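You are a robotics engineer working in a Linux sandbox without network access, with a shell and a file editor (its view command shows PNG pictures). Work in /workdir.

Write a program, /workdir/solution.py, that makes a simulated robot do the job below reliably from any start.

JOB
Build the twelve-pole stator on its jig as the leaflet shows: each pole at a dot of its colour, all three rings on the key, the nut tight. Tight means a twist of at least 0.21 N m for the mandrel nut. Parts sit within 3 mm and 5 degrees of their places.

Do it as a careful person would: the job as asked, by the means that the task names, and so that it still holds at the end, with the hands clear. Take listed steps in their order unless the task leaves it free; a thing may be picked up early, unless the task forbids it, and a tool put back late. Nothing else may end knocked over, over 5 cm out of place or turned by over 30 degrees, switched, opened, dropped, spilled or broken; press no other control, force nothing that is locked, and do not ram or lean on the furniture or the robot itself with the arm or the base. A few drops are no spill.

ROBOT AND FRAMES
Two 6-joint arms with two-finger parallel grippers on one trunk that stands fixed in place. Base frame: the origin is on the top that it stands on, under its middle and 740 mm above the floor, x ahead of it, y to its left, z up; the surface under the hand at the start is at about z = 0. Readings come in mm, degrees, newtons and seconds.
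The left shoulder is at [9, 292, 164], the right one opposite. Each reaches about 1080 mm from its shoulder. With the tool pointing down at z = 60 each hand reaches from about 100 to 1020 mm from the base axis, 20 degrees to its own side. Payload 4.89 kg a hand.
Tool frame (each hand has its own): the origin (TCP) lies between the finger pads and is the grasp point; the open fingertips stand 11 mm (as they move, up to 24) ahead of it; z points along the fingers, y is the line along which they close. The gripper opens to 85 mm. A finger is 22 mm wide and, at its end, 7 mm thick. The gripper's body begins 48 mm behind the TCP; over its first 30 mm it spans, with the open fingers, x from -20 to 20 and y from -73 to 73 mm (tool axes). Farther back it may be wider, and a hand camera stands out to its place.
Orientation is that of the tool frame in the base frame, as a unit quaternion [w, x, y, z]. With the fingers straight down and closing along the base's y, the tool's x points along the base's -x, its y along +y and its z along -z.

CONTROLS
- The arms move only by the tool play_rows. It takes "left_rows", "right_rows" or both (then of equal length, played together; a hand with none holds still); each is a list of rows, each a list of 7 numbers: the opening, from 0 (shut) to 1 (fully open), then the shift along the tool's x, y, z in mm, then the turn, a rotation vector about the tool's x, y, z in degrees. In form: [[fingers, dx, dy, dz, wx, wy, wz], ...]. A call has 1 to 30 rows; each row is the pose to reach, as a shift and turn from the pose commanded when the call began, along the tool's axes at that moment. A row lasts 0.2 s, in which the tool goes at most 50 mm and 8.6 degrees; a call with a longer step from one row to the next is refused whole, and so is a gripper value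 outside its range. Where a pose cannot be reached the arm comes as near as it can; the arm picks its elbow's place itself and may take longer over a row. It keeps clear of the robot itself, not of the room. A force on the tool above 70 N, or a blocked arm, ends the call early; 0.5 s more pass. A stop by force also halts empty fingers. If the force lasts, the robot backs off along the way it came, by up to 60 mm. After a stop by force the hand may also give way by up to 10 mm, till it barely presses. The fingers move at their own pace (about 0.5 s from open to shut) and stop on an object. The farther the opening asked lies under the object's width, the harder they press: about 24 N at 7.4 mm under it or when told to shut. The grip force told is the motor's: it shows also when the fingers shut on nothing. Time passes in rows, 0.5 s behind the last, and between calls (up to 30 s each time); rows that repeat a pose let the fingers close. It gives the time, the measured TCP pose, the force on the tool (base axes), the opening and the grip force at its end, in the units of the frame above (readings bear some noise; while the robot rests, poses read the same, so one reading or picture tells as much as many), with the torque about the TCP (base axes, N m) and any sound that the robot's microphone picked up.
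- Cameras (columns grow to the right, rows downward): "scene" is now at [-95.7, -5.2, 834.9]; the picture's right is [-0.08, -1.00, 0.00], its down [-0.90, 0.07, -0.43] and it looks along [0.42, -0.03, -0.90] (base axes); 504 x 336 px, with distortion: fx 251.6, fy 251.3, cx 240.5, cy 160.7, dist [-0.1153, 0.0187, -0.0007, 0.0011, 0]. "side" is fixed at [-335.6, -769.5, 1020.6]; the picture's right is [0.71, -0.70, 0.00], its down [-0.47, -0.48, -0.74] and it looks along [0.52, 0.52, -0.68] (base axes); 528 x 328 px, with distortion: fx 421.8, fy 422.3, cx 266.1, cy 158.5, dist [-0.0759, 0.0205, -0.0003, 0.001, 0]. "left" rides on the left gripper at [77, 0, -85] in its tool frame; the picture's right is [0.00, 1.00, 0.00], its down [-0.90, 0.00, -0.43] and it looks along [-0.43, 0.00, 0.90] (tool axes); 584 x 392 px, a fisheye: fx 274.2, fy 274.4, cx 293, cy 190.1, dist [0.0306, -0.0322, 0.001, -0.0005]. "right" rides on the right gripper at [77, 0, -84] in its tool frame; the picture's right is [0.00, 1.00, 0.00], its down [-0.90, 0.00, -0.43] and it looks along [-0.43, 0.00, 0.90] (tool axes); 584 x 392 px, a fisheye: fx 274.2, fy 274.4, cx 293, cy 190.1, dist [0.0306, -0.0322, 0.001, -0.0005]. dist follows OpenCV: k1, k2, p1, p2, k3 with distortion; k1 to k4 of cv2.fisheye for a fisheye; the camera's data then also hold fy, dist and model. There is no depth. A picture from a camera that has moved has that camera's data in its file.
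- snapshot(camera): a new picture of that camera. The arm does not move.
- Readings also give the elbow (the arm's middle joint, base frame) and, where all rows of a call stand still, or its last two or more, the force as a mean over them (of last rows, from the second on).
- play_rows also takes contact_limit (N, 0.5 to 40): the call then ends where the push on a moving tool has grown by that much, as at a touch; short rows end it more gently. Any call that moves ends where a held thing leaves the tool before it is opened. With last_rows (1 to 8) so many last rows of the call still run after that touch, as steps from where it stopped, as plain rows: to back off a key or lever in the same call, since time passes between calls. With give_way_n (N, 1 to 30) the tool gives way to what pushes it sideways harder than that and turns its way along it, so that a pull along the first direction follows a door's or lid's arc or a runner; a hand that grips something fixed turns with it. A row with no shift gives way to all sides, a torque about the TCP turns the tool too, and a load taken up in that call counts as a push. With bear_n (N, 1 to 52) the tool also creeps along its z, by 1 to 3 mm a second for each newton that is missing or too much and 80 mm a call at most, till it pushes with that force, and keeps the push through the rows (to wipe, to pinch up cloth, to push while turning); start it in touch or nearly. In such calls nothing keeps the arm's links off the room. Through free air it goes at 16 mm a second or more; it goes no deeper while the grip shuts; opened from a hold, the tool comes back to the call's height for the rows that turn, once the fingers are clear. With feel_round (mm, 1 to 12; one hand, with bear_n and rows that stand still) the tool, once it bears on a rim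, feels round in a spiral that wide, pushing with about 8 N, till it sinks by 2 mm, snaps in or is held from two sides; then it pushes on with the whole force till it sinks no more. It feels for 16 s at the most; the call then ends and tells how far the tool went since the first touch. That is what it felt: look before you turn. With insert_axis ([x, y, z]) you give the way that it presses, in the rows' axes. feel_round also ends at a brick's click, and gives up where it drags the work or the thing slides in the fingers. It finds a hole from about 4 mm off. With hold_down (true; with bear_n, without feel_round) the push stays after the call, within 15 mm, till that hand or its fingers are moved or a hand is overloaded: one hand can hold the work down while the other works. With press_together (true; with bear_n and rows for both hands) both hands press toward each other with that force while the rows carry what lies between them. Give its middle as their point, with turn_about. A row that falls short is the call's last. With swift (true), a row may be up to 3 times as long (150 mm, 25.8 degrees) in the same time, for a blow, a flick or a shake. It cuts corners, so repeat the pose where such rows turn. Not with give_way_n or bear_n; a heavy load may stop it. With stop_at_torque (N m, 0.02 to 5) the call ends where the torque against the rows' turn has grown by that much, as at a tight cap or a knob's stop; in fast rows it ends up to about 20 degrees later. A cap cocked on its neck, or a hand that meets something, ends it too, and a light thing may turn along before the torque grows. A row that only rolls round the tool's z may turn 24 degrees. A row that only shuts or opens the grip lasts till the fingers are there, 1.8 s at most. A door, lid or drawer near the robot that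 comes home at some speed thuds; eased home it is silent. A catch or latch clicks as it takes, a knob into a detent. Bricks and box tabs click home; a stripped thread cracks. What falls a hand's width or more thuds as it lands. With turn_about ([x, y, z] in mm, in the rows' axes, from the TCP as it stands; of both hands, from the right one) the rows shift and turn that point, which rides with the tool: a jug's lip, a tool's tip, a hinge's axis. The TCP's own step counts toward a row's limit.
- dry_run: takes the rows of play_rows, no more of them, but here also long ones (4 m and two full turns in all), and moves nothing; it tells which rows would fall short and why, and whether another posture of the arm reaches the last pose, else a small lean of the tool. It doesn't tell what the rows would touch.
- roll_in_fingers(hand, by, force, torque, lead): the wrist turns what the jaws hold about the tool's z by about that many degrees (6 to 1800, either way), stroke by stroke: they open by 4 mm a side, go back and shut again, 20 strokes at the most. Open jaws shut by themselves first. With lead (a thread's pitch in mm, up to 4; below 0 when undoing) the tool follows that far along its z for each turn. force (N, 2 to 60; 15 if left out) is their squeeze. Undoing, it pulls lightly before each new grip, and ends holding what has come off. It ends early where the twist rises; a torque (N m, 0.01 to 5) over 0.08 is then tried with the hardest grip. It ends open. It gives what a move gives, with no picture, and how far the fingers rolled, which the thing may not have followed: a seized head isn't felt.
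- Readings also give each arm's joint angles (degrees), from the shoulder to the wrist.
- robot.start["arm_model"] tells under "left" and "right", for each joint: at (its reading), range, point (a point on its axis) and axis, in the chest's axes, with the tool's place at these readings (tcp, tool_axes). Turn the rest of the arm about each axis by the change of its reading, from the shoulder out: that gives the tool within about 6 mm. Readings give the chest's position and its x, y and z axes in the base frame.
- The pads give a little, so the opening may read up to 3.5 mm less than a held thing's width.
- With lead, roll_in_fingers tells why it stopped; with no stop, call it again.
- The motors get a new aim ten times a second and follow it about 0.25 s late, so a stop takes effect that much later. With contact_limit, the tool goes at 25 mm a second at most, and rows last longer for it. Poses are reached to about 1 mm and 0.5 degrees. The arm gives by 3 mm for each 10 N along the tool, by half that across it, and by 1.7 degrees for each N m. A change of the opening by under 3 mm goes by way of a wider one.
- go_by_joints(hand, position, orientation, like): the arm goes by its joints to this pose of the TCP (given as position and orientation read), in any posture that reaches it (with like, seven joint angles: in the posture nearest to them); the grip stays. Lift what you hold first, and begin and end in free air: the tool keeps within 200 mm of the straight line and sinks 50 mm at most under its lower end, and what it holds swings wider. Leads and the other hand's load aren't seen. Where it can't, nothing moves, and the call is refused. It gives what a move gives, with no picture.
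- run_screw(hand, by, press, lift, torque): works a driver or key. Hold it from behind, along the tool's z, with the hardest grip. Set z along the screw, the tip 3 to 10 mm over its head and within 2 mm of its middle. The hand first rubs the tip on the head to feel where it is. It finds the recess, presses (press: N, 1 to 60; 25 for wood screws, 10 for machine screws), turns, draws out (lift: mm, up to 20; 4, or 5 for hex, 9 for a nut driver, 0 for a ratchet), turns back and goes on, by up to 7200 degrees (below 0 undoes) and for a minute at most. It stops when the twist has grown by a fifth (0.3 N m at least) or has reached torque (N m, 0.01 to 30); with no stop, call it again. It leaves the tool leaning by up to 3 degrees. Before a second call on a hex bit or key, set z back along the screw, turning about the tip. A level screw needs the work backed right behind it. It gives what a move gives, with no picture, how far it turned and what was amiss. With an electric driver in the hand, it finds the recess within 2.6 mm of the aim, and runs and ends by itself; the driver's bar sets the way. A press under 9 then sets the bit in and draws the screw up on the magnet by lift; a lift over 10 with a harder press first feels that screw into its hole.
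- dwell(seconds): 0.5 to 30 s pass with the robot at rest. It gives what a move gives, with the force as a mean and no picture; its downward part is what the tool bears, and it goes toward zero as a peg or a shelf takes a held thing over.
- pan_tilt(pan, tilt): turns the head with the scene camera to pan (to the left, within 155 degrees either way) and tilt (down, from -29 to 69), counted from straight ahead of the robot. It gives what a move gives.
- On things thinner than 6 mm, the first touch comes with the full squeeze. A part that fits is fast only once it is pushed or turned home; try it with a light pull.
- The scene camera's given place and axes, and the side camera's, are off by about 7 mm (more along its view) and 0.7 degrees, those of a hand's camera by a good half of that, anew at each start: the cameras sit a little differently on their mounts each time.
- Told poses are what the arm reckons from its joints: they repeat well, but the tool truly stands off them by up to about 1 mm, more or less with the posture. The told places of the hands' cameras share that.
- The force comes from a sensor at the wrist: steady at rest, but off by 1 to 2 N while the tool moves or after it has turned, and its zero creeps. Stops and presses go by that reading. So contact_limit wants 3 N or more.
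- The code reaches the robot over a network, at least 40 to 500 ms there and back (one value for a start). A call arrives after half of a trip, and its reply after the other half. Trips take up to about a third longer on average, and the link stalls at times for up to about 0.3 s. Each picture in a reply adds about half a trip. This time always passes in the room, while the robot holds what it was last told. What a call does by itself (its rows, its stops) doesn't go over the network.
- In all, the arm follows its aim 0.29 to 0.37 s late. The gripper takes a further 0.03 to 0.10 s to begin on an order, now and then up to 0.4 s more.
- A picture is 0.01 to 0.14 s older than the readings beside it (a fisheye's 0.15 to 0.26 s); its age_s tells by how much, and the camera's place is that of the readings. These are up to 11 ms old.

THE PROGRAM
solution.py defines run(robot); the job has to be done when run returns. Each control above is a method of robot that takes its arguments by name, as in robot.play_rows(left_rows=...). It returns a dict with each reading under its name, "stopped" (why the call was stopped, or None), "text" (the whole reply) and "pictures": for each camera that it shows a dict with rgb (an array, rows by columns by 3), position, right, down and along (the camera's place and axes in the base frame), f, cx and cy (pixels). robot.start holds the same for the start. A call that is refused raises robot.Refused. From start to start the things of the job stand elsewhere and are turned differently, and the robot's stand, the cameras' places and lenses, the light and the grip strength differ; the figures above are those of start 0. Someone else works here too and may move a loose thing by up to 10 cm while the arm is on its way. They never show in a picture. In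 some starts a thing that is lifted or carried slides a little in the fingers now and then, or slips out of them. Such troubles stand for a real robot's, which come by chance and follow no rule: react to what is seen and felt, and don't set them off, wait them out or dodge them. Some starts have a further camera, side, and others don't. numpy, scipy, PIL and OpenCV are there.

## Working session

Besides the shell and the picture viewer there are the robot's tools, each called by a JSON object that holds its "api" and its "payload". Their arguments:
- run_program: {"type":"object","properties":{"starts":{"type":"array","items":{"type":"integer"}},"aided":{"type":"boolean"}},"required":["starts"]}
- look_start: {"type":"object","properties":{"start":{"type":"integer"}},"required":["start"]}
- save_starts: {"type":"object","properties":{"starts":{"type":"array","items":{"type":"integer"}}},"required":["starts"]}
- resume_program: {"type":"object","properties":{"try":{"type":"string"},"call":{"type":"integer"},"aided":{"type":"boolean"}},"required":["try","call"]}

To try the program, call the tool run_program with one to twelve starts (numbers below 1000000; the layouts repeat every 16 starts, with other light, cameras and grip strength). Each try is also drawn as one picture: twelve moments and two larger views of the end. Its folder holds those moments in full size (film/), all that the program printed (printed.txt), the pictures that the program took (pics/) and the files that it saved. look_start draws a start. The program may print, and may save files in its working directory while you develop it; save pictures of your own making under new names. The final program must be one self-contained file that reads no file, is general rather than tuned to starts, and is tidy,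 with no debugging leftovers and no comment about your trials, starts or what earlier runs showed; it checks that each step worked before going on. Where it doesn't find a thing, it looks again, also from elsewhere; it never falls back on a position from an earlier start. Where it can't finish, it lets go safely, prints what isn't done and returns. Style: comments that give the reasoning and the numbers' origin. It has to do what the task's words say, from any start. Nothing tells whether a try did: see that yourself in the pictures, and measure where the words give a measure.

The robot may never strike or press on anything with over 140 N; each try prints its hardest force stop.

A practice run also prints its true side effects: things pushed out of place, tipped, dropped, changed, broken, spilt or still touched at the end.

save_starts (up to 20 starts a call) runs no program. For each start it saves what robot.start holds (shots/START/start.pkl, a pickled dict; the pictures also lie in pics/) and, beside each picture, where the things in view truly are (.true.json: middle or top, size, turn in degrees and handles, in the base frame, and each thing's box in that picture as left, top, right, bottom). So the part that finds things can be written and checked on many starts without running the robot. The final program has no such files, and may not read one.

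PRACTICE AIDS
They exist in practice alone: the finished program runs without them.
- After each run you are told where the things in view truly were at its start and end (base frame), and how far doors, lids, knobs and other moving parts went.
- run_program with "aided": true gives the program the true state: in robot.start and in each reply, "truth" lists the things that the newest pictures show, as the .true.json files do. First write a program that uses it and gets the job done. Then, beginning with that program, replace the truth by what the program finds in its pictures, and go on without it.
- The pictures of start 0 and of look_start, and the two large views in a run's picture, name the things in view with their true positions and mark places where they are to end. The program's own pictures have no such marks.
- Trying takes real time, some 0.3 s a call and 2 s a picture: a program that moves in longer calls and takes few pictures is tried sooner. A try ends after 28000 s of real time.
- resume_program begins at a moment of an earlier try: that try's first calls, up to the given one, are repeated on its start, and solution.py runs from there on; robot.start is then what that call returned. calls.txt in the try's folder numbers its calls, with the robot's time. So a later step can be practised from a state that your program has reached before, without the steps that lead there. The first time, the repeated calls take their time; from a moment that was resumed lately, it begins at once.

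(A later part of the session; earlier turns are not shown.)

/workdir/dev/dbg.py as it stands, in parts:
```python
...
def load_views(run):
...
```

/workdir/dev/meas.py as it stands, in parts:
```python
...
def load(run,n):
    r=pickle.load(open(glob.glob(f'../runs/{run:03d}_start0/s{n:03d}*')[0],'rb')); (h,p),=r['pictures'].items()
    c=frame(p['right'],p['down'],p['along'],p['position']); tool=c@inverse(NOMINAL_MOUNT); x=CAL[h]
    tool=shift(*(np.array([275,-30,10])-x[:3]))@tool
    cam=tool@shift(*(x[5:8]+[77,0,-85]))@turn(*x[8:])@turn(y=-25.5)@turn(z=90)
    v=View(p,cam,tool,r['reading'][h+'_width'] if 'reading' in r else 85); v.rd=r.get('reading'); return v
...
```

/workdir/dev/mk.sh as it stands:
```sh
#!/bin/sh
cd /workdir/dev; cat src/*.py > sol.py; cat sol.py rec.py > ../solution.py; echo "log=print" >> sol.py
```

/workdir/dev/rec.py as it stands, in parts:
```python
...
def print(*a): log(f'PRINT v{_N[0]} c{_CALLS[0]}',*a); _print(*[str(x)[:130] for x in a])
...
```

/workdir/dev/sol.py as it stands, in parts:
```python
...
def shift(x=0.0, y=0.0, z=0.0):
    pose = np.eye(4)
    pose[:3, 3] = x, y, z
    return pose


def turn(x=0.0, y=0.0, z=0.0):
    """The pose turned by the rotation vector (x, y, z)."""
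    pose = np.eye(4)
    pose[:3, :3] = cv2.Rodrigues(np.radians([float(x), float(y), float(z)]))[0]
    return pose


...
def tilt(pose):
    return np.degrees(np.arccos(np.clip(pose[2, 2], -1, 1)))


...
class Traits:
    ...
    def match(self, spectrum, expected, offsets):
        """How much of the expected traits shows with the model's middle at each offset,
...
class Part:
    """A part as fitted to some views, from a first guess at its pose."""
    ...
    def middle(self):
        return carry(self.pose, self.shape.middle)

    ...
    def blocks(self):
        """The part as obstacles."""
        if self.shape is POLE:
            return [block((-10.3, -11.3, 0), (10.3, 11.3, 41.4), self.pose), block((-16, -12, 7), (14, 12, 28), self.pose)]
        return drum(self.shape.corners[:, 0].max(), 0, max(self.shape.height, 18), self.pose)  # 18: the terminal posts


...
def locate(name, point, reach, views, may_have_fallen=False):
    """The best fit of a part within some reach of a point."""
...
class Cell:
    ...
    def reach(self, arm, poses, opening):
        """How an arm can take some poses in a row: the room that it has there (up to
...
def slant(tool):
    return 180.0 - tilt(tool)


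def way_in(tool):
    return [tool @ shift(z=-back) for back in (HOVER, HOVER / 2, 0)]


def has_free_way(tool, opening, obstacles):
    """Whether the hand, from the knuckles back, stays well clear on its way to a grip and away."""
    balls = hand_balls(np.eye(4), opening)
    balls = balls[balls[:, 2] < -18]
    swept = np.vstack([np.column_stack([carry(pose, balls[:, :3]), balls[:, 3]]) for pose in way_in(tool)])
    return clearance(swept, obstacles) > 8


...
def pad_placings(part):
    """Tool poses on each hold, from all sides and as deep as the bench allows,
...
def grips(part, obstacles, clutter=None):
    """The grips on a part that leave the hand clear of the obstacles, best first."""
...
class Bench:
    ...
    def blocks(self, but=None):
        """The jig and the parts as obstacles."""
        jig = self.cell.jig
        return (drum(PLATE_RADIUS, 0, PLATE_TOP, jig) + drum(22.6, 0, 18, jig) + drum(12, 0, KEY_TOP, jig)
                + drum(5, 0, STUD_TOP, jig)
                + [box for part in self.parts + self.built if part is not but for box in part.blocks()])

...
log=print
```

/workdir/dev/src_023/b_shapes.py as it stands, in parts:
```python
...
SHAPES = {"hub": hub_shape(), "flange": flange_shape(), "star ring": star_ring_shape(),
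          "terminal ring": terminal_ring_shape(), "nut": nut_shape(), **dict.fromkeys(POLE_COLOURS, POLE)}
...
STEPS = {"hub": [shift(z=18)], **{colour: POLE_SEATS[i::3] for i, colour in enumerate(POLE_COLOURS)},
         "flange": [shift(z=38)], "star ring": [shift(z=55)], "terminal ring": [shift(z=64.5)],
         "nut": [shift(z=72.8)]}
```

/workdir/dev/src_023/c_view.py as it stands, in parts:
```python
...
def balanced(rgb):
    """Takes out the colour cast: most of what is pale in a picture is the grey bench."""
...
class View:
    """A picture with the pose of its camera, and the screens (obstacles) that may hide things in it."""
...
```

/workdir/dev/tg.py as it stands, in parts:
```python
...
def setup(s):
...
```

View /workdir/pics/a.png

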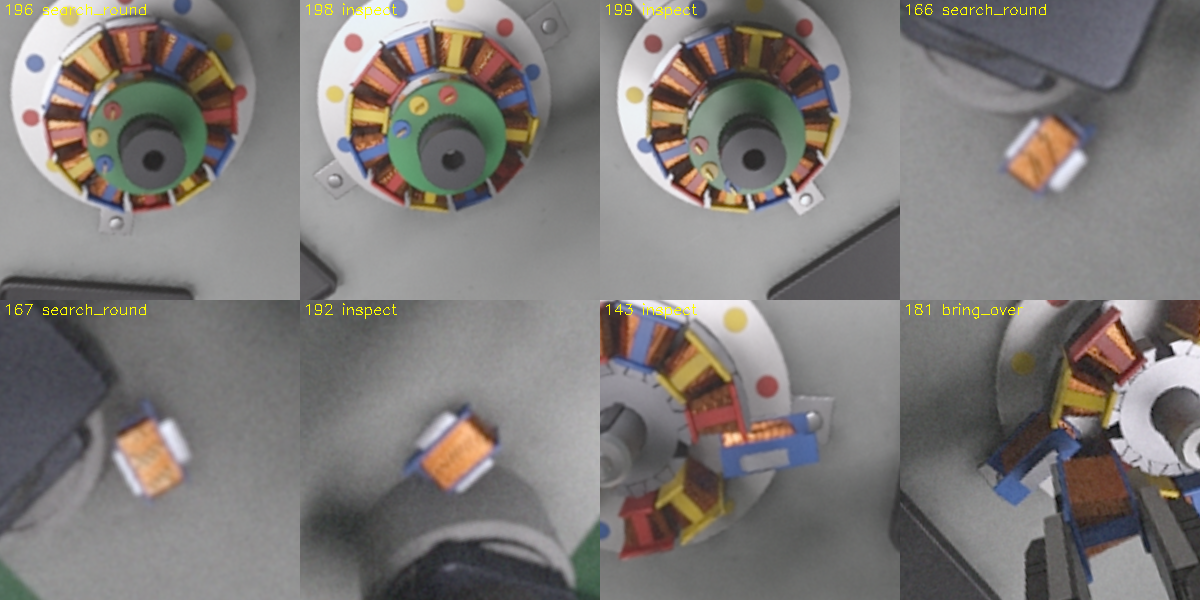

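```bash
cd /workdir/dev; sh mk.sh; grep -n -A22 "^POLE = \|^def pole" src/b_shapes.py | cut -c1-170 | head -44; grep -h -A2 "^INSPECT.* nut" ../runs/0{17,18,19,22,23,24,25,27}_*/log.txt | grep "grasp.*True" | awk '{print $(NF-2)}' | sort -n | tr '\n' ' '; cat > u5.py <<'E'
from tg import *
V={v.n:v for v in load_views('027_start36')}
for ns,c in (((189,190),(414,-137)),((184,185),(386,-118)),((191,),(414,-137))):
    vs=[V[n] for n in ns]
    for g in (shift(*c,0),shift(*c,21.5)@turn(x=180)):
        p=Part('nut',g,vs); print(ns,p.middle.round(1),round(tilt(p.pose)),np.round([p.score,p.edges,p.merit],2))
for run,s,ns,c in (('027_start41',9,(191,192),(33,-54,9)),('027_start47',15,(142,143),(284,83,25))):
    V={v.n:v for v in load_views(run)}; j=setup(s); b=j.bench; b.parts=[]
    for n in('hub','red','yellow'):
        for seat in STEPS[n]:
            p=Part.__new__(Part); p.name=n; p.shape=SHAPES[n]; p.pose=j.cell.jig@seat; b.built.append(p)
    p=locate('blue',np.array(c,float),12,[V[n] for n in ns],True)
    from collections import Counter
    print(run,p.middle,Counter(r for _,r,_,_ in pad_placings(p)))
    gs=grips(p,j.cell.fixtures+b.blocks())
    print([(g.width,round(slant(p.pose@g.pose)),int(has_free_way(p.pose@g.pose,g.opening,b.blocks())),[round((j.cell.reach(a,way_in(p.pose@g.pose),g.opening) or [-1])[0]) for a in j.cell.arms]) for g in gs][:14],len(gs))
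E
OMP_NUM_THREADS=1 python u5.py; grep -B6 "no grip" ../runs/027_start41/log.txt | cut -c1-130
```

```text
92:def pole_shape():
93-    def dovetail(half):
94-        return mirrored([[half - 1.5, 7.5], [half, 10.5], [half, 27.5]])
95-
96-    def coil(half):
97-        return mirrored([[half - 3.5, 0.2], [half - 1.1, 1.3], [half, 3.7],
98-                         [half, 31.2], [half - 1.1, 33.6], [half - 3.5, 34.7]])
99-
100-    shape = Shape(0, 41.4)
101-    shape.slab(-16.2, -10.3, dovetail(3.65), STEEL, dovetail(2.0), shades=(0, 0, 1))
102-    shape.slab(-10.3, -8.45, oblong(6.9, 0, 41.4), PLASTIC, shades=(0, 1))
103-    shape.slab(-8.45, 8.45, coil(6.85), ACCENT, coil(10.6))
104-    shape.slab(-8.45, 8.45, oblong(2.9, 34.7, 36.5), PLASTIC, shades=(0, 1))
105-    shape.slab(8.45, 10.3, oblong(11.3, 0, 41.4), PLASTIC, shades=(0, 1))
106-    shape.slab(10.3, 12.5, oblong(12.55, 7.5, 27.5), STEEL, shades=(0, 1))
107-    shape.slab(12.5, 13.85, oblong(12.55, 7.5, 27.5), STEEL, oblong(4.2, 7.5, 27.5), shades=(0, 1))
108-    return shape.finish()
109-
110-
111-def hub_shape():
112-    def slotted(mouth, floor):
113-        one = [polar(29.0, -15), [28.85, -mouth], [23.2, -floor], [23.2, floor], [28.85, mouth]]
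114-        return np.vstack([turned(one, angle) for angle in SLOT_ANGLES])
--
156:POLE = pole_shape()
157-SHAPES = {"hub": hub_shape(), "flange": flange_shape(), "star ring": star_ring_shape(),
158-          "terminal ring": terminal_ring_shape(), "nut": nut_shape(), **dict.fromkeys(POLE_COLOURS, POLE)}
159-
160-# The jig's origin lies on the bench under the mandrel; its x axis points to the key.
161-PLATE_RADIUS, PLATE_TOP, POLES_TOP, KEY_TOP, STUD_TOP = 75.0, 10.0, 52.0, 71.0, 82.0
162-DOTS = at_height(polar(64.0, SLOT_ANGLES), PLATE_TOP)
163-DOT_COLOURS = POLE_COLOURS * 4
164-POLE_SEATS = [turn(z=angle) @ shift(39.7, 0, 10.3) for angle in SLOT_ANGLES]
165-# The leaflet's steps: each part with its seats in the jig's frame. The parts stack up on the mandrel's collar.
166-STEPS = {"hub": [shift(z=18)], **{colour: POLE_SEATS[i::3] for i, colour in enumerate(POLE_COLOURS)},
167-         "flange": [shift(z=38)], "star ring": [shift(z=55)], "terminal ring": [shift(z=64.5)],
168-         "nut": [shift(z=72.8)]}
169-
27.6 28.8 28.8 28.8 28.8 28.9 28.9 29.1 29.2 29.2 29.2 29.2 29.2 29.2 29.3 29.3 29.3 29.5 29.5 29.6 29.6 29.6 29.7 29.7 29.9 30.0 30.0 30.0 30.0 30.0 30.0 30.1 (189, 190) [ 414.4 -137.6    9.7] 1 [1.22 0.72 0.7 ]
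(189, 190) [ 414.3 -137.5   11.2] 179 [1.34 0.75 0.69]
(184, 185) [ 386.4 -118.3    9.5] 0 [1.4  0.74 0.83]
(184, 185) [ 386.4 -118.3   11. ] 179 [1.55 0.79 0.84]
(191,) [ 413.1 -137.3    8.3] 3 [1.4  0.75 0.84]
(191,) [ 414.3 -137.8   11.4] 180 [1.64 0.81 0.9 ]
027_start41 [ 31.32 -51.97   8.27] Counter({4: 62})
[] 0
027_start47 [283.63  83.03  23.42] Counter({4: 74, 2: 42})
[] 0
stock 5 nut 36,-57 t17 m0.3; star 452,-110 t1 m1.7; flan 159,220 t1 m1.4; nut 428,-370 t4 m1.3; term 477,-249 t2 m1.4
comb v171 [('nut', array([ 36., -57.,  13.]), 17, 0.33, 'true blue pole [33.0, -54.0, 9.0] y163.0 t90')]
stock 5 flan 160,220 t1 m1.4; star 450,-109 t2 m1.6; nut 427,-369 t4 m0.9; term 477,-249 t2 m1.4; nut 36,-57 t17 m0.3
stock 5 flan 159,220 t1 m1.5; star 450,-108 t2 m1.6; nut 428,-369 t5 m1.3; term 477,-249 t1 m1.4; blue 31,-53 t90 m0.1
INSPECT v193 c1426 cpu349 left blue [ 31.4  -52.23   8.53] 164 90 true blue pole [33.0, -54.0, 9.0] y163.0 t90
INSPECT v195 c1438 cpu353 right blue [ 32.03 -53.49   8.79] 163 92 true blue pole [33.0, -54.0, 9.0] y163.0 t90
PRINT v195 c1438 blue: no grip on it is in reach
```

```bash
cd /workdir/dev; cat > u6.py <<'E'
from dbg import *
import re,os
def lv(run,n):
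    f=glob.glob(f'../runs/{run}/v{n:03d}_*')[0]; d=pickle.load(open(f,'rb')); v=View.__new__(View); v.__dict__.update(d); v.rgb=balanced(d['rgb'].astype(np.float32)); return v
o=[]
for run in sorted(os.listdir('../runs')):
    if run[:3] not in('017','018','022','023','024','025','027'): continue
    for l in open(f'../runs/{run}/log.txt'):
        m=re.match(r'INSPECT v(\d+) .* nut \[(.*?)\] (-?\d+) (\d+)',l)
        if m and not 20<int(m[4])<160:
            n=int(m[1]); c=np.array(m[2].split(),float); vs=[lv(run,n-2),lv(run,n-1)]
            a,b=[Part('nut',shift(*c)@turn(x=t)@shift(z=-10.75),vs) for t in(0,180)]
            o.append(f'{run[1:3]}.{run[9:]}:t{m[4]} {a.score*a.edges/b.score/b.edges:.2f}')
print('; '.join(o))
E
OMP_NUM_THREADS=1 python u6.py; sed -n '/^def gripper_boxes/,/^def [a-f,h-z]/p;/^def fingertip/,/^$/p' src/b_shapes.py src/c_view.py | head -24
```

```text
17.4:t0 1.09; 17.6:t0 1.09; 17.9:t0 1.18; 18.10:t0 1.03; 18.10:t0 1.07; 18.14:t0 1.12; 18.14:t0 1.11; 18.15:t0 1.06; 18.15:t0 1.05; 23.13:t0 1.20; 23.13:t0 1.24; 23.5:t0 1.18; 23.5:t0 1.08; 24.17:t0 1.21; 24.18:t0 1.20; 24.19:t0 1.22; 24.19:t0 1.05; 24.21:t0 1.19; 24.23:t0 1.17; 24.24:t0 1.09; 24.26:t0 1.23; 24.27:t0 1.17; 24.27:t0 1.09; 24.28:t0 1.15; 24.29:t0 1.35; 25.16:t0 1.19; 25.16:t0 1.17; 25.21:t0 1.22; 25.34:t0 1.11; 27.36:t0 1.14; 27.36:t0 1.09; 27.36:t179 0.83; 27.36:t0 0.85; 27.36:t180 0.67; 27.36:t180 0.67; 27.36:t180 0.64; 27.36:t180 0.67; 27.36:t180 0.68; 27.36:t180 0.68; 27.36:t179 0.64; 27.36:t180 0.66; 27.36:t180 0.66; 27.36:t179 0.71; 27.36:t180 0.69; 27.36:t180 0.66; 27.36:t179 0.66; 27.36:t180 0.69; 27.36:t180 0.65; 27.36:t180 0.66; 27.36:t180 0.67; 27.36:t180 0.66; 27.36:t179 0.68
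def fingertip(opening):
    """How far the fingertips stand ahead of the TCP. They swing on 57 mm links,
    from 11 mm when open to 24 mm when shut."""
    return 24.8 - 57.0 + np.sqrt(57.0 ** 2 - (opening / 2 - 5.0) ** 2)

def gripper_boxes(opening):
    """Boxes (low corner, high corner) in the tool frame that enclose the gripper:
    pad, bracket, knuckle and links of each finger, then the palm."""
    y, z = opening / 2, fingertip(opening)
    finger = np.array([[[-11, y, z - 38], [11, y + 7, z]],
                       [[-8, y + 7, z - 38], [8, y + 13.5, z - 6]],
                       [[-14, y, z - 58], [14, y + 37, z - 38]],
                       [[-20, min(y, 20), -75], [20, max(y + 37, 64), z - 50]]], float)
    other = np.sort(finger * [1, -1, 1], axis=1)
    return np.concatenate([finger, other, [[[-38, -42, -140], [38, 42, -60]]]])


def balanced(rgb):
```

```bash
cd /workdir; ls; wc -l dev/src/*.py; cat dev/mk.sh; cat dev/ed.py
```

```text
dev
geo.py
lt.py
pics
runs
shots
solution.py
src_015
start0
   102 dev/src/a_head.py
   169 dev/src/b_shapes.py
   245 dev/src/c_view.py
   118 dev/src/d_jig.py
   321 dev/src/e_parts.py
   316 dev/src/f_arm.py
   122 dev/src/g_cell.py
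   128 dev/src/h_grips.py
   345 dev/src/i_bench.py
   293 dev/src/j_job.py
  2159 total
#!/bin/sh
cd /workdir/dev; cat src/*.py > sol.py; cat sol.py rec.py > ../solution.py; echo "log=print" >> sol.py
def rep(f,a,b):
    p='/workdir/dev/src/'+f+'.py'; s=open(p).read(); assert s.count(a)==1,(f,s.count(a),a[:60]); open(p,'w').write(s.replace(a,b))
```

```bash
cd /workdir/dev/src; cat a_head.py b_shapes.py c_view.py
```

```text
"""Builds the twelve-pole stator on its jig.

The leaflet's order is: hub, four red, four yellow and four blue poles, locking
flange, star ring, terminal ring, nut.

The fits leave about a millimetre of play, less than the cameras and arms are off
by. So each hand camera is first calibrated on the jig's twelve dots, every part is
located by fitting its model to the pictures, and a held part is lined up in a
picture that shows both it and the dots. Each step is checked by touch and by sight.

Units are mm, degrees and N. A pose is a 4 x 4 matrix in the base frame.
"""
import functools
import itertools

import cv2
import numpy as np
from scipy import fft, ndimage
from scipy.optimize import least_squares
from scipy.spatial.transform import Rotation


# ---------------------------------------------------------------- poses

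def shift(x=0.0, y=0.0, z=0.0):
    pose = np.eye(4)
    pose[:3, 3] = x, y, z
    return pose


def turn(x=0.0, y=0.0, z=0.0):
    """The pose turned by the rotation vector (x, y, z)."""
    pose = np.eye(4)
    pose[:3, :3] = cv2.Rodrigues(np.radians([float(x), float(y), float(z)]))[0]
    return pose


def frame(x_axis, y_axis, z_axis, origin):
    pose = np.eye(4)
    pose[:3] = np.column_stack([x_axis, y_axis, z_axis, origin])
    return pose


def inverse(pose):
    return np.linalg.inv(pose)


def carry(pose, points):
    """Points given in the pose's frame, in the outer frame."""
    return np.asarray(points, float) @ pose[:3, :3].T + pose[:3, 3]


def rotation_vector(pose):
    return Rotation.from_matrix(pose[:3, :3]).as_rotvec(degrees=True)


def nudge(step):
    """The pose for six numbers: a shift and a rotation vector."""
    return shift(*step[:3]) @ turn(*step[3:])


def difference(a, b):
    """The six numbers that take pose a to pose b, in a's axes."""
    relative = inverse(a) @ b
    return np.concatenate([relative[:3, 3], rotation_vector(relative)])


def apart(a, b):
    """Distance and angle between two poses."""
    step = difference(a, b)
    return length(step[:3]), length(step[3:])


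def length(vector):
    return float(np.linalg.norm(vector))


def unit(vector):
    return np.asarray(vector, float) / length(vector)


def heading(pose):
    return np.degrees(np.arctan2(pose[1, 0], pose[0, 0]))


def tilt(pose):
    return np.degrees(np.arccos(np.clip(pose[2, 2], -1, 1)))


def wrap(angle):
    return (angle + 180.0) % 360.0 - 180.0


def polar(radius, angle):
    angle = np.radians(angle)
    return np.stack([radius * np.cos(angle), radius * np.sin(angle)], -1)


def at_height(points, z):
    return np.concatenate([points, np.full(points.shape[:-1] + (1,), float(z))], -1)


# ---------------------------------------------------------------- models of the parts
# All sizes were measured in calibrated close-up pictures. A part's origin is the
# middle of its underside. The x axis points to a ring's keyway and to a pole's shoe.

PLASTIC, ACCENT, STEEL = 1, 2, 3  # an accent is copper or a coloured terminal post


class Shape:
    """A part as a stack of slabs along one axis, which makes it easy to draw from
    back to front. Faces that look alike share a tone; the tones' colours are left
    open, since they change with the light."""

    def __init__(self, axis, height):
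        self.axis, self.height = axis, height
        self.middle = np.array([0.0, 0.0, height / 2])
        self.corners, self.faces, self.tones = [], [], 1

    def _outline(self, outline, level):
        points = np.roll(at_height(np.asarray(outline, float), level), self.axis + 1, axis=1)
        self.corners.extend(points)
        return np.arange(len(self.corners) - len(points), len(self.corners))

    def _walls(self, low, high, span, material, shades):
        for i, shade in zip(range(len(low)), itertools.cycle(shades)):
            j = (i + 1) % len(low)
            loop = np.array([low[i], low[j], high[j], high[i]])
            self.faces.append(([loop], span, False, self.tones + shade, material))
        self.tones += max(shades) + 1

    def slab(self, start, end, outline, material, end_outline=None, hole=None, shades=(0,)):
        """Outlines run anticlockwise. The walls take the given shades in turn."""
        span = (start, end)
        low = [self._outline(outline, start)]
        high = [self._outline(outline if end_outline is None else end_outline, end)]
        self._walls(low[0], high[0], span, material, shades)
        if hole is not None:
            low.append(self._outline(hole[::-1], start))
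            high.append(self._outline(hole[::-1], end))
            self._walls(low[1], high[1], span, material, (0,))
        self.faces.append(([loop[::-1] for loop in low], span, True, self.tones, material))
        self.faces.append((high, span, True, self.tones, material))
        self.tones += 1

    def finish(self):
        self.corners = np.array(self.corners)
        self.loops, *columns = zip(*self.faces)
        self.span, self.is_cap, tone, material = map(np.array, columns)
        self.tone, self.material = np.append(0, tone), np.append(0, material)  # 0: background
        rims = [self.corners[loops[0]] for loops in self.loops]
        self.centres = np.array([rim.mean(0) for rim in rims])
        self.normals = np.array([unit(np.cross(rim, np.roll(rim, -1, 0)).sum(0)) for rim in rims])
        self.radius = np.linalg.norm(self.corners - self.middle, axis=1).max()
        return self

    def draw(self, in_camera, focal, size):
        """A pinhole picture that holds each pixel's face number, counted from 1."""
        eye = inverse(in_camera)[:3, 3]
        seen = carry(in_camera, self.corners)
        pixels = np.round((seen[:, :2] / seen[:, 2:] * focal + (size - 1) / 2) * 16).astype(np.int32)
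        sight = eye - self.centres
        facing = (sight * self.normals).sum(1) > 0
        slab_gap = np.maximum(self.span[:, 0] - eye[self.axis], eye[self.axis] - self.span[:, 1])
        side_gap = np.linalg.norm(np.delete(sight, self.axis, 1), axis=1)
        picture = np.zeros((size, size), np.uint16)
        for face in np.lexsort((-side_gap, self.is_cap, -slab_gap)):
            if facing[face]:
                cv2.fillPoly(picture, [pixels[loop] for loop in self.loops[face]], int(face) + 1, shift=4)
        return picture


def circle(radius, corners=48):
    return polar(radius, np.arange(corners) * 360.0 / corners)


def oblong(half_width, low, high):
    return np.array([[-half_width, low], [half_width, low], [half_width, high], [-half_width, high]])


def mirrored(right_half):
    right_half = np.array(right_half, float)
    return np.vstack([right_half, right_half[::-1] * [-1, 1]])


def turned(outline, angle):
    return carry(turn(z=angle), at_height(np.asarray(outline, float), 0))[:, :2]


KEYED_BORE = np.vstack([polar(10.35, np.linspace(13, 347, 28)), [[12.3, -2.3], [12.3, 2.3]]])
SLOT_ANGLES = 15.0 + 30.0 * np.arange(12)  # from the key, of the slots, the dots and the star ring's tabs


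def pole_shape():
    def dovetail(half):
        return mirrored([[half - 1.5, 7.5], [half, 10.5], [half, 27.5]])

    def coil(half):
        return mirrored([[half - 3.5, 0.2], [half - 1.1, 1.3], [half, 3.7],
                         [half, 31.2], [half - 1.1, 33.6], [half - 3.5, 34.7]])

    shape = Shape(0, 41.4)
    shape.slab(-16.2, -10.3, dovetail(3.65), STEEL, dovetail(2.0), shades=(0, 0, 1))
    shape.slab(-10.3, -8.45, oblong(6.9, 0, 41.4), PLASTIC, shades=(0, 1))
    shape.slab(-8.45, 8.45, coil(6.85), ACCENT, coil(10.6))
    shape.slab(-8.45, 8.45, oblong(2.9, 34.7, 36.5), PLASTIC, shades=(0, 1))
    shape.slab(8.45, 10.3, oblong(11.3, 0, 41.4), PLASTIC, shades=(0, 1))
    shape.slab(10.3, 12.5, oblong(12.55, 7.5, 27.5), STEEL, shades=(0, 1))
    shape.slab(12.5, 13.85, oblong(12.55, 7.5, 27.5), STEEL, oblong(4.2, 7.5, 27.5), shades=(0, 1))
    return shape.finish()


def hub_shape():
    def slotted(mouth, floor):
        one = [polar(29.0, -15), [28.85, -mouth], [23.2, -floor], [23.2, floor], [28.85, mouth]]
        return np.vstack([turned(one, angle) for angle in SLOT_ANGLES])

    shape = Shape(2, 20.0)
    shape.slab(0, 18, slotted(2.3, 3.75), STEEL, hole=KEYED_BORE, shades=(0, 1, 2, 3, 0))
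    shape.slab(18, 20, slotted(2.3, 3.75), STEEL, slotted(2.95, 4.7), hole=KEYED_BORE, shades=(0, 1, 2, 3, 0))
    return shape.finish()


def flange_shape():
    shape = Shape(2, 17.0)
    shape.slab(0, 3.5, circle(28.4), STEEL, hole=KEYED_BORE)
    shape.slab(3.5, 16.7, circle(16.9), STEEL, hole=KEYED_BORE)
    return shape.finish()


def star_ring_shape():
    shape = Shape(2, 9.0)
    for angle in SLOT_ANGLES:
        shape.slab(0, 0.5, turned(oblong(2.1, 24.4, 29.2), angle), ACCENT)
        shape.tones = 1  # the tabs all look alike
    shape.tones = 3
    shape.slab(0.5, 8.4, circle(27.0), PLASTIC, hole=KEYED_BORE)
    shape.slab(8.4, 8.6, circle(24.05), ACCENT, hole=circle(21.05))
    return shape.finish()


def terminal_ring_shape():
    shape = Shape(2, 8.0)
    shape.slab(0, 8, circle(28.5), PLASTIC, hole=KEYED_BORE)
    for angle in (-34.3, 0, 34.3):
        shape.slab(8, 11.5, circle(4.3, 16) + polar(23.0, angle), ACCENT)
    return shape.finish()


def nut_shape():
    shape = Shape(2, 22.5)
    for start, end, radius in ((-0.1, 0, 4.3), (0, 2.2, 13.9), (2.2, 11.8, 8.0), (11.8, 22.5, 14.5), (22.5, 22.6, 4.3)):
        shape.slab(start, end, circle(radius, 32), STEEL)  # the bore shows as a dark disc at each end
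    return shape.finish()


POLE_COLOURS = ("red", "yellow", "blue")
POLE = pole_shape()
SHAPES = {"hub": hub_shape(), "flange": flange_shape(), "star ring": star_ring_shape(),
          "terminal ring": terminal_ring_shape(), "nut": nut_shape(), **dict.fromkeys(POLE_COLOURS, POLE)}

# The jig's origin lies on the bench under the mandrel; its x axis points to the key.
PLATE_RADIUS, PLATE_TOP, POLES_TOP, KEY_TOP, STUD_TOP = 75.0, 10.0, 52.0, 71.0, 82.0
DOTS = at_height(polar(64.0, SLOT_ANGLES), PLATE_TOP)
DOT_COLOURS = POLE_COLOURS * 4
POLE_SEATS = [turn(z=angle) @ shift(39.7, 0, 10.3) for angle in SLOT_ANGLES]
# The leaflet's steps: each part with its seats in the jig's frame. The parts stack up on the mandrel's collar.
STEPS = {"hub": [shift(z=18)], **{colour: POLE_SEATS[i::3] for i, colour in enumerate(POLE_COLOURS)},
         "flange": [shift(z=38)], "star ring": [shift(z=55)], "terminal ring": [shift(z=64.5)],
         "nut": [shift(z=72.8)]}

# ---------------------------------------------------------------- pictures

# A hand camera's nominal place on the tool: it looks 25.5 degrees inward.
NOMINAL_MOUNT = shift(77.0, 0.0, -85.0) @ turn(y=-25.5) @ turn(z=90.0)


def fingertip(opening):
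    """How far the fingertips stand ahead of the TCP. They swing on 57 mm links,
    from 11 mm when open to 24 mm when shut."""
    return 24.8 - 57.0 + np.sqrt(57.0 ** 2 - (opening / 2 - 5.0) ** 2)


def gripper_boxes(opening):
    """Boxes (low corner, high corner) in the tool frame that enclose the gripper:
    pad, bracket, knuckle and links of each finger, then the palm."""
    y, z = opening / 2, fingertip(opening)
    finger = np.array([[[-11, y, z - 38], [11, y + 7, z]],
                       [[-8, y + 7, z - 38], [8, y + 13.5, z - 6]],
                       [[-14, y, z - 58], [14, y + 37, z - 38]],
                       [[-20, min(y, 20), -75], [20, max(y + 37, 64), z - 50]]], float)
    other = np.sort(finger * [1, -1, 1], axis=1)
    return np.concatenate([finger, other, [[[-38, -42, -140], [38, 42, -60]]]])


def balanced(rgb):
    """Takes out the colour cast: most of what is pale in a picture is the grey bench."""
    pixels = rgb[::4, ::4].reshape(-1, 3)
    pale = pixels[(pixels.min(1) > 0.7 * pixels.max(1)) & (pixels.min(1) > 60) & (pixels.max(1) < 240)]
    if len(pale) < 100:
        return rgb
    return rgb / np.median(pale / pale.mean(1, keepdims=True), 0)


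HUES = {"red": (-25, 9), "copper": (9, 37), "yellow": (37, 68), "green": (95, 170), "blue": (205, 250)}


def colour_maps(rgb):
    """For each colour, how surely each pixel has it (0 to 1)."""
    hue, saturation, value = cv2.split(cv2.cvtColor(cv2.GaussianBlur(rgb, (0, 0), 0.7).clip(0), cv2.COLOR_RGB2HSV))
    vivid = np.clip((saturation * value / (value + 12) - 0.16) / 0.14, 0, 1)  # 12 hushes the grain in the dark
    return {name: vivid * np.clip(((high - low) / 2 - np.abs(wrap(hue - (low + high) / 2))) / 6 + 0.5, 0, 1)
            for name, (low, high) in HUES.items()}


def level_grid(low, high, pitch, z):
    """Points of a level rectangle; the first index runs along x."""
    axes = [np.arange(a, b + pitch / 2, pitch) for a, b in zip(low, high)]
    return at_height(np.stack(np.meshgrid(*axes, indexing="ij"), -1), z)


class View:
    """A picture with the pose of its camera, and the screens (obstacles) that may hide things in it."""

    def __init__(self, picture, camera, hand=None, tool=None, screens=()):
        self.rgb = balanced(np.asarray(picture["rgb"], np.float32))
        self.camera, self.hand, self.tool, self.screens = camera, hand, tool, screens
        self.focal = np.array([picture["f"], picture.get("fy", picture["f"])])
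        self.centre = np.array([picture["cx"], picture["cy"]])
        self.fisheye = picture.get("model") == "fisheye"
        self.dist = np.append(picture.get("dist", []), np.zeros(5))

    def project(self, points):
        """Pixels of points in the base frame; far outside the picture where unseen."""
        x, y, z = np.moveaxis(carry(inverse(self.camera), points), -1, 0)
        k = self.dist
        off_axis = np.arctan2(np.hypot(x, y), z)
        if self.fisheye:
            t = off_axis ** 2
            scale = off_axis * (1 + t * (k[0] + t * (k[1] + t * (k[2] + t * k[3])))) / (np.hypot(x, y) + 1e-9)
            u, v = x * scale, y * scale
        else:
            x, y = x / np.maximum(z, 1.0), y / np.maximum(z, 1.0)
            t = x * x + y * y
            scale = 1 + t * (k[0] + t * (k[1] + t * k[4]))
            u = x * scale + 2 * k[2] * x * y + k[3] * (t + 2 * x * x)
            v = y * scale + 2 * k[3] * x * y + k[2] * (t + 2 * y * y)
        pixels = np.stack([u, v], -1) * self.focal + self.centre
        # The fisheye's image circle ends at 60 degrees.
        return np.where(off_axis[..., None] < np.radians(58), pixels, -1000.0)

    def sample(self, points):
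        """Colours at a grid of points, and which of them lie in the picture."""
        pixels = self.project(points).astype(np.float32)
        inside = ((pixels > 1) & (pixels < np.array(self.rgb.shape[1::-1]) - 2)).all(-1)
        return cv2.remap(self.rgb, pixels, None, cv2.INTER_CUBIC, borderMode=cv2.BORDER_REPLICATE), inside

    def screen_depth(self, points):
        """Where the line of sight to each point meets a screen, as a share of
        the way to the point; infinite where it doesn't."""
        eye = self.camera[:3, 3]
        sights = (points - eye).reshape(-1, 3).astype(np.float32)

        def entry(sights, to_box, half):
            steps = 1 / (to_box[:3, :3].astype(np.float32) @ sights.T + 1e-9)
            cuts = [(side - carry(to_box, eye)).astype(np.float32)[:, None] * steps for side in (-half, half)]
            enter, leave = np.minimum(*cuts).max(0), np.maximum(*cuts).min(0)
            return np.where((enter < leave) & (enter > 0), enter, np.inf)

        depth = np.full(len(sights), np.inf, np.float32)
        for to_box, half, rounding in self.screens:
            if entry(sights[::len(sights) // 300 + 1], to_box, half + rounding + 6).min() < np.inf:  # most are far off
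                depth = np.minimum(depth, entry(sights, to_box, half + 0.8 * rounding))
        return depth.reshape(points.shape[:-1])

    def shows(self, points):
        return self.sample(points)[1] & (self.screen_depth(points) > 1)


class Patch:
    """The surroundings of one point in a view, as a small pinhole picture."""

    def __init__(self, view, point, size, pitch):
        """size is in pixels, pitch in mm per pixel at the point."""
        eye = view.camera[:3, 3]
        along = unit(point - eye)
        right = unit(np.cross(view.camera[:3, 1], along))
        # The odd roll keeps upright edges off the pixel grid, so that rounding averages out.
        self.camera = frame(right, np.cross(along, right), along, eye) @ turn(z=17)
        self.size, self.distance = size, length(point - eye)
        self.focal = self.distance / pitch
        steps = (np.arange(size) - (size - 1) / 2) / self.focal
        self.rays = at_height(np.stack(np.meshgrid(steps, steps), -1), 1)
        points = carry(self.camera, self.rays)
        self.rgb, self.inside = view.sample(points)
        self.screen = view.screen_depth(points)


# ---------------------------------------------------------------- fitting a model to pictures

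CELL = 10  # pixels a side within which a face has one colour
FINE = 4   # the model is drawn this much finer than the picture


def cells(picture):
    """Cuts a picture into cells: (cell, pixel, channel)."""
    n = len(picture) // CELL
    return picture.reshape(n, CELL, n, CELL, -1).swapaxes(1, 2).reshape(n * n, CELL * CELL, -1)


def grow(mask, pixels):
    return cv2.dilate(mask.astype(np.uint8), np.ones((2 * pixels + 1,) * 2, np.uint8)) > 0


def compare(shape, pose, patch, blur):
    """How well the shape's edges explain a patch, and the way to a better pose.

    In each cell the colours of the faces are fitted by least squares, so that only
    the edges' places count and not light, shadow or gloss. Cells that stay badly
    explained (clutter, the coil's texture) weigh little.
    Returns each cell's gain (the log ratio of its unexplained variance without and
    with the edges) and the normal equations for a step of the pose about its middle.
    """
    in_camera = inverse(patch.camera) @ pose
    n = patch.size
    faces = shape.draw(in_camera, patch.focal * FINE, n * FINE)
    pixel = np.arange(n * n).reshape(n, n).repeat(FINE, 0).repeat(FINE, 1)
    cover = np.bincount((pixel * shape.tones + shape.tone[faces]).ravel(), minlength=n * n * shape.tones)
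    cover = cv2.GaussianBlur(cover.reshape(n, n, -1).astype(np.float32) / FINE ** 2, (0, 0), blur)

    face = faces[FINE // 2::FINE, FINE // 2::FINE].astype(int) - 1
    normals = shape.normals @ in_camera[:3, :3].T
    offsets = (normals * carry(in_camera, shape.centres)).sum(1)
    middle = carry(in_camera, shape.middle)
    depth = offsets[face] / np.minimum((normals[face] * patch.rays).sum(-1), -1e-3)
    far = middle[2] + shape.radius
    depth = np.where(face < 0, far, np.clip(depth, middle[2] - shape.radius, far)).astype(np.float32)
    screened = np.isfinite(patch.screen)
    screen_outline = grow(screened, 2) & grow(~screened, 2) & (face < 0)
    usable = patch.inside & ~screen_outline & ~grow((face >= 0) & (patch.screen < depth - 3), 2)
    depth = cv2.erode(depth, np.ones((5, 5), np.uint8))  # an edge moves with the nearer face

    slope_y, slope_x = np.gradient(cover, axis=(0, 1))
    edge = cells((np.abs(slope_x) + np.abs(slope_y)).sum(-1) * usable).sum((1, 2))
    active = (edge > 0.8 * CELL) & (cells(usable).mean((1, 2)) > 0.4)
    if not active.any():
        return np.zeros(0), np.zeros((6, 6)), np.zeros(6)
    mask = cells(usable)[active].astype(np.float32)
    count = mask.sum(1, keepdims=True)

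    def centred(picture):
        values = cells(picture.astype(np.float32))[active]
        return (values - (values * mask).sum(1, keepdims=True) / count) * mask

    def explain(basis, values):
        across = basis.swapaxes(1, 2)
        weights = np.linalg.solve(across @ basis + 0.1 * np.eye(basis.shape[2], dtype=np.float32), across @ values)
        return weights, values - basis @ weights

    def variance(rest):
        return 2.0 + (rest ** 2).sum((1, 2)) / (3 * count.ravel())  # 2.0: the least grain

    seen, ramps = centred(patch.rgb), centred(patch.rays[..., :2] * patch.focal / CELL)
    basis = np.concatenate([cells(cover)[active] * mask, ramps], 2)
    colours, rest = explain(basis, seen)
    gain = np.log(variance(explain(ramps, seen)[1]) / variance(rest))

    rays, depth = cells(patch.rays)[active], cells(depth)[active]
    axes = in_camera[:3, :3].T
    arm = (rays * depth - middle)[..., None, :]
    motion = np.concatenate([np.broadcast_to(axes, arm.shape[:2] + (3, 3)), np.radians(np.cross(axes, arm))], 2)
    flow = (motion[..., :2] - rays[..., None, :2] * motion[..., 2:]) * (patch.focal / depth)[..., None]
    slopes = np.stack([cells(s)[active] * mask @ colours[:, :-2] for s in (slope_x, slope_y)], -1)
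    change = -(slopes @ flow.swapaxes(2, 3).astype(np.float32))
    change = explain(basis, change.reshape(len(basis), -1, 18))[1].reshape(len(basis), -1, 6)
    # Neighbouring pixels and the three colours share their errors: 30 count as one.
    weighted = (change / (30 * variance(rest))[:, None, None]).reshape(-1, 6)
    return gain, weighted.T @ change.reshape(-1, 6), weighted.T @ rest.ravel()


def patch_round(shape, pose, view, coarseness=1.0):
    middle = carry(pose, shape.middle)
    pitch = coarseness * length(middle - view.camera[:3, 3]) / view.focal[0]
    size = CELL * int(np.ceil((2.1 * shape.radius / pitch + 8) / CELL))
    patch = Patch(view, middle, size, pitch)
    patch.rgb = cv2.GaussianBlur(patch.rgb, (0, 0), 0.6)
    return patch


FREE = np.array([20.0, 20.0, 20.0, 20.0, 20.0, 20.0])


def fit(shape, pose, views, leeway=FREE, expected=None, stages=(2.0, 1.0), axes=np.eye(4)):
    """Refines a pose on several views, from coarse pixels to fine ones.

    leeway holds how far the pose may differ from the expected one (standard
    deviations along and about the axes, which are given in the part's frame).
    Returns the pose and its score: the mean gain of the cells with edges.
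    """
    to_middle = shift(*shape.middle)
    expected = pose if expected is None else expected
    both = np.kron(np.eye(2), axes[:3, :3])
    stiffness = both @ np.diag(np.asarray(leeway, float) ** -2) @ both.T
    for coarseness in stages:
        patches = [patch_round(shape, pose, view, coarseness) for view in views]
        for _ in range(10):
            gains, hessians, slopes = zip(*(compare(shape, pose, patch, 0.7 + 0.3 / coarseness) for patch in patches))
            pull = stiffness @ difference(pose @ to_middle, expected @ to_middle)
            step = np.linalg.solve(sum(hessians) + stiffness, sum(slopes) + pull)
            pose = pose @ to_middle @ nudge(step) @ inverse(to_middle)
            if length(step[:3]) < 0.03 * coarseness and length(step[3:]) < 0.1 * coarseness:
                break
    gains = np.concatenate(gains)
    return pose, float(gains.sum() / (len(gains) + 3))
```

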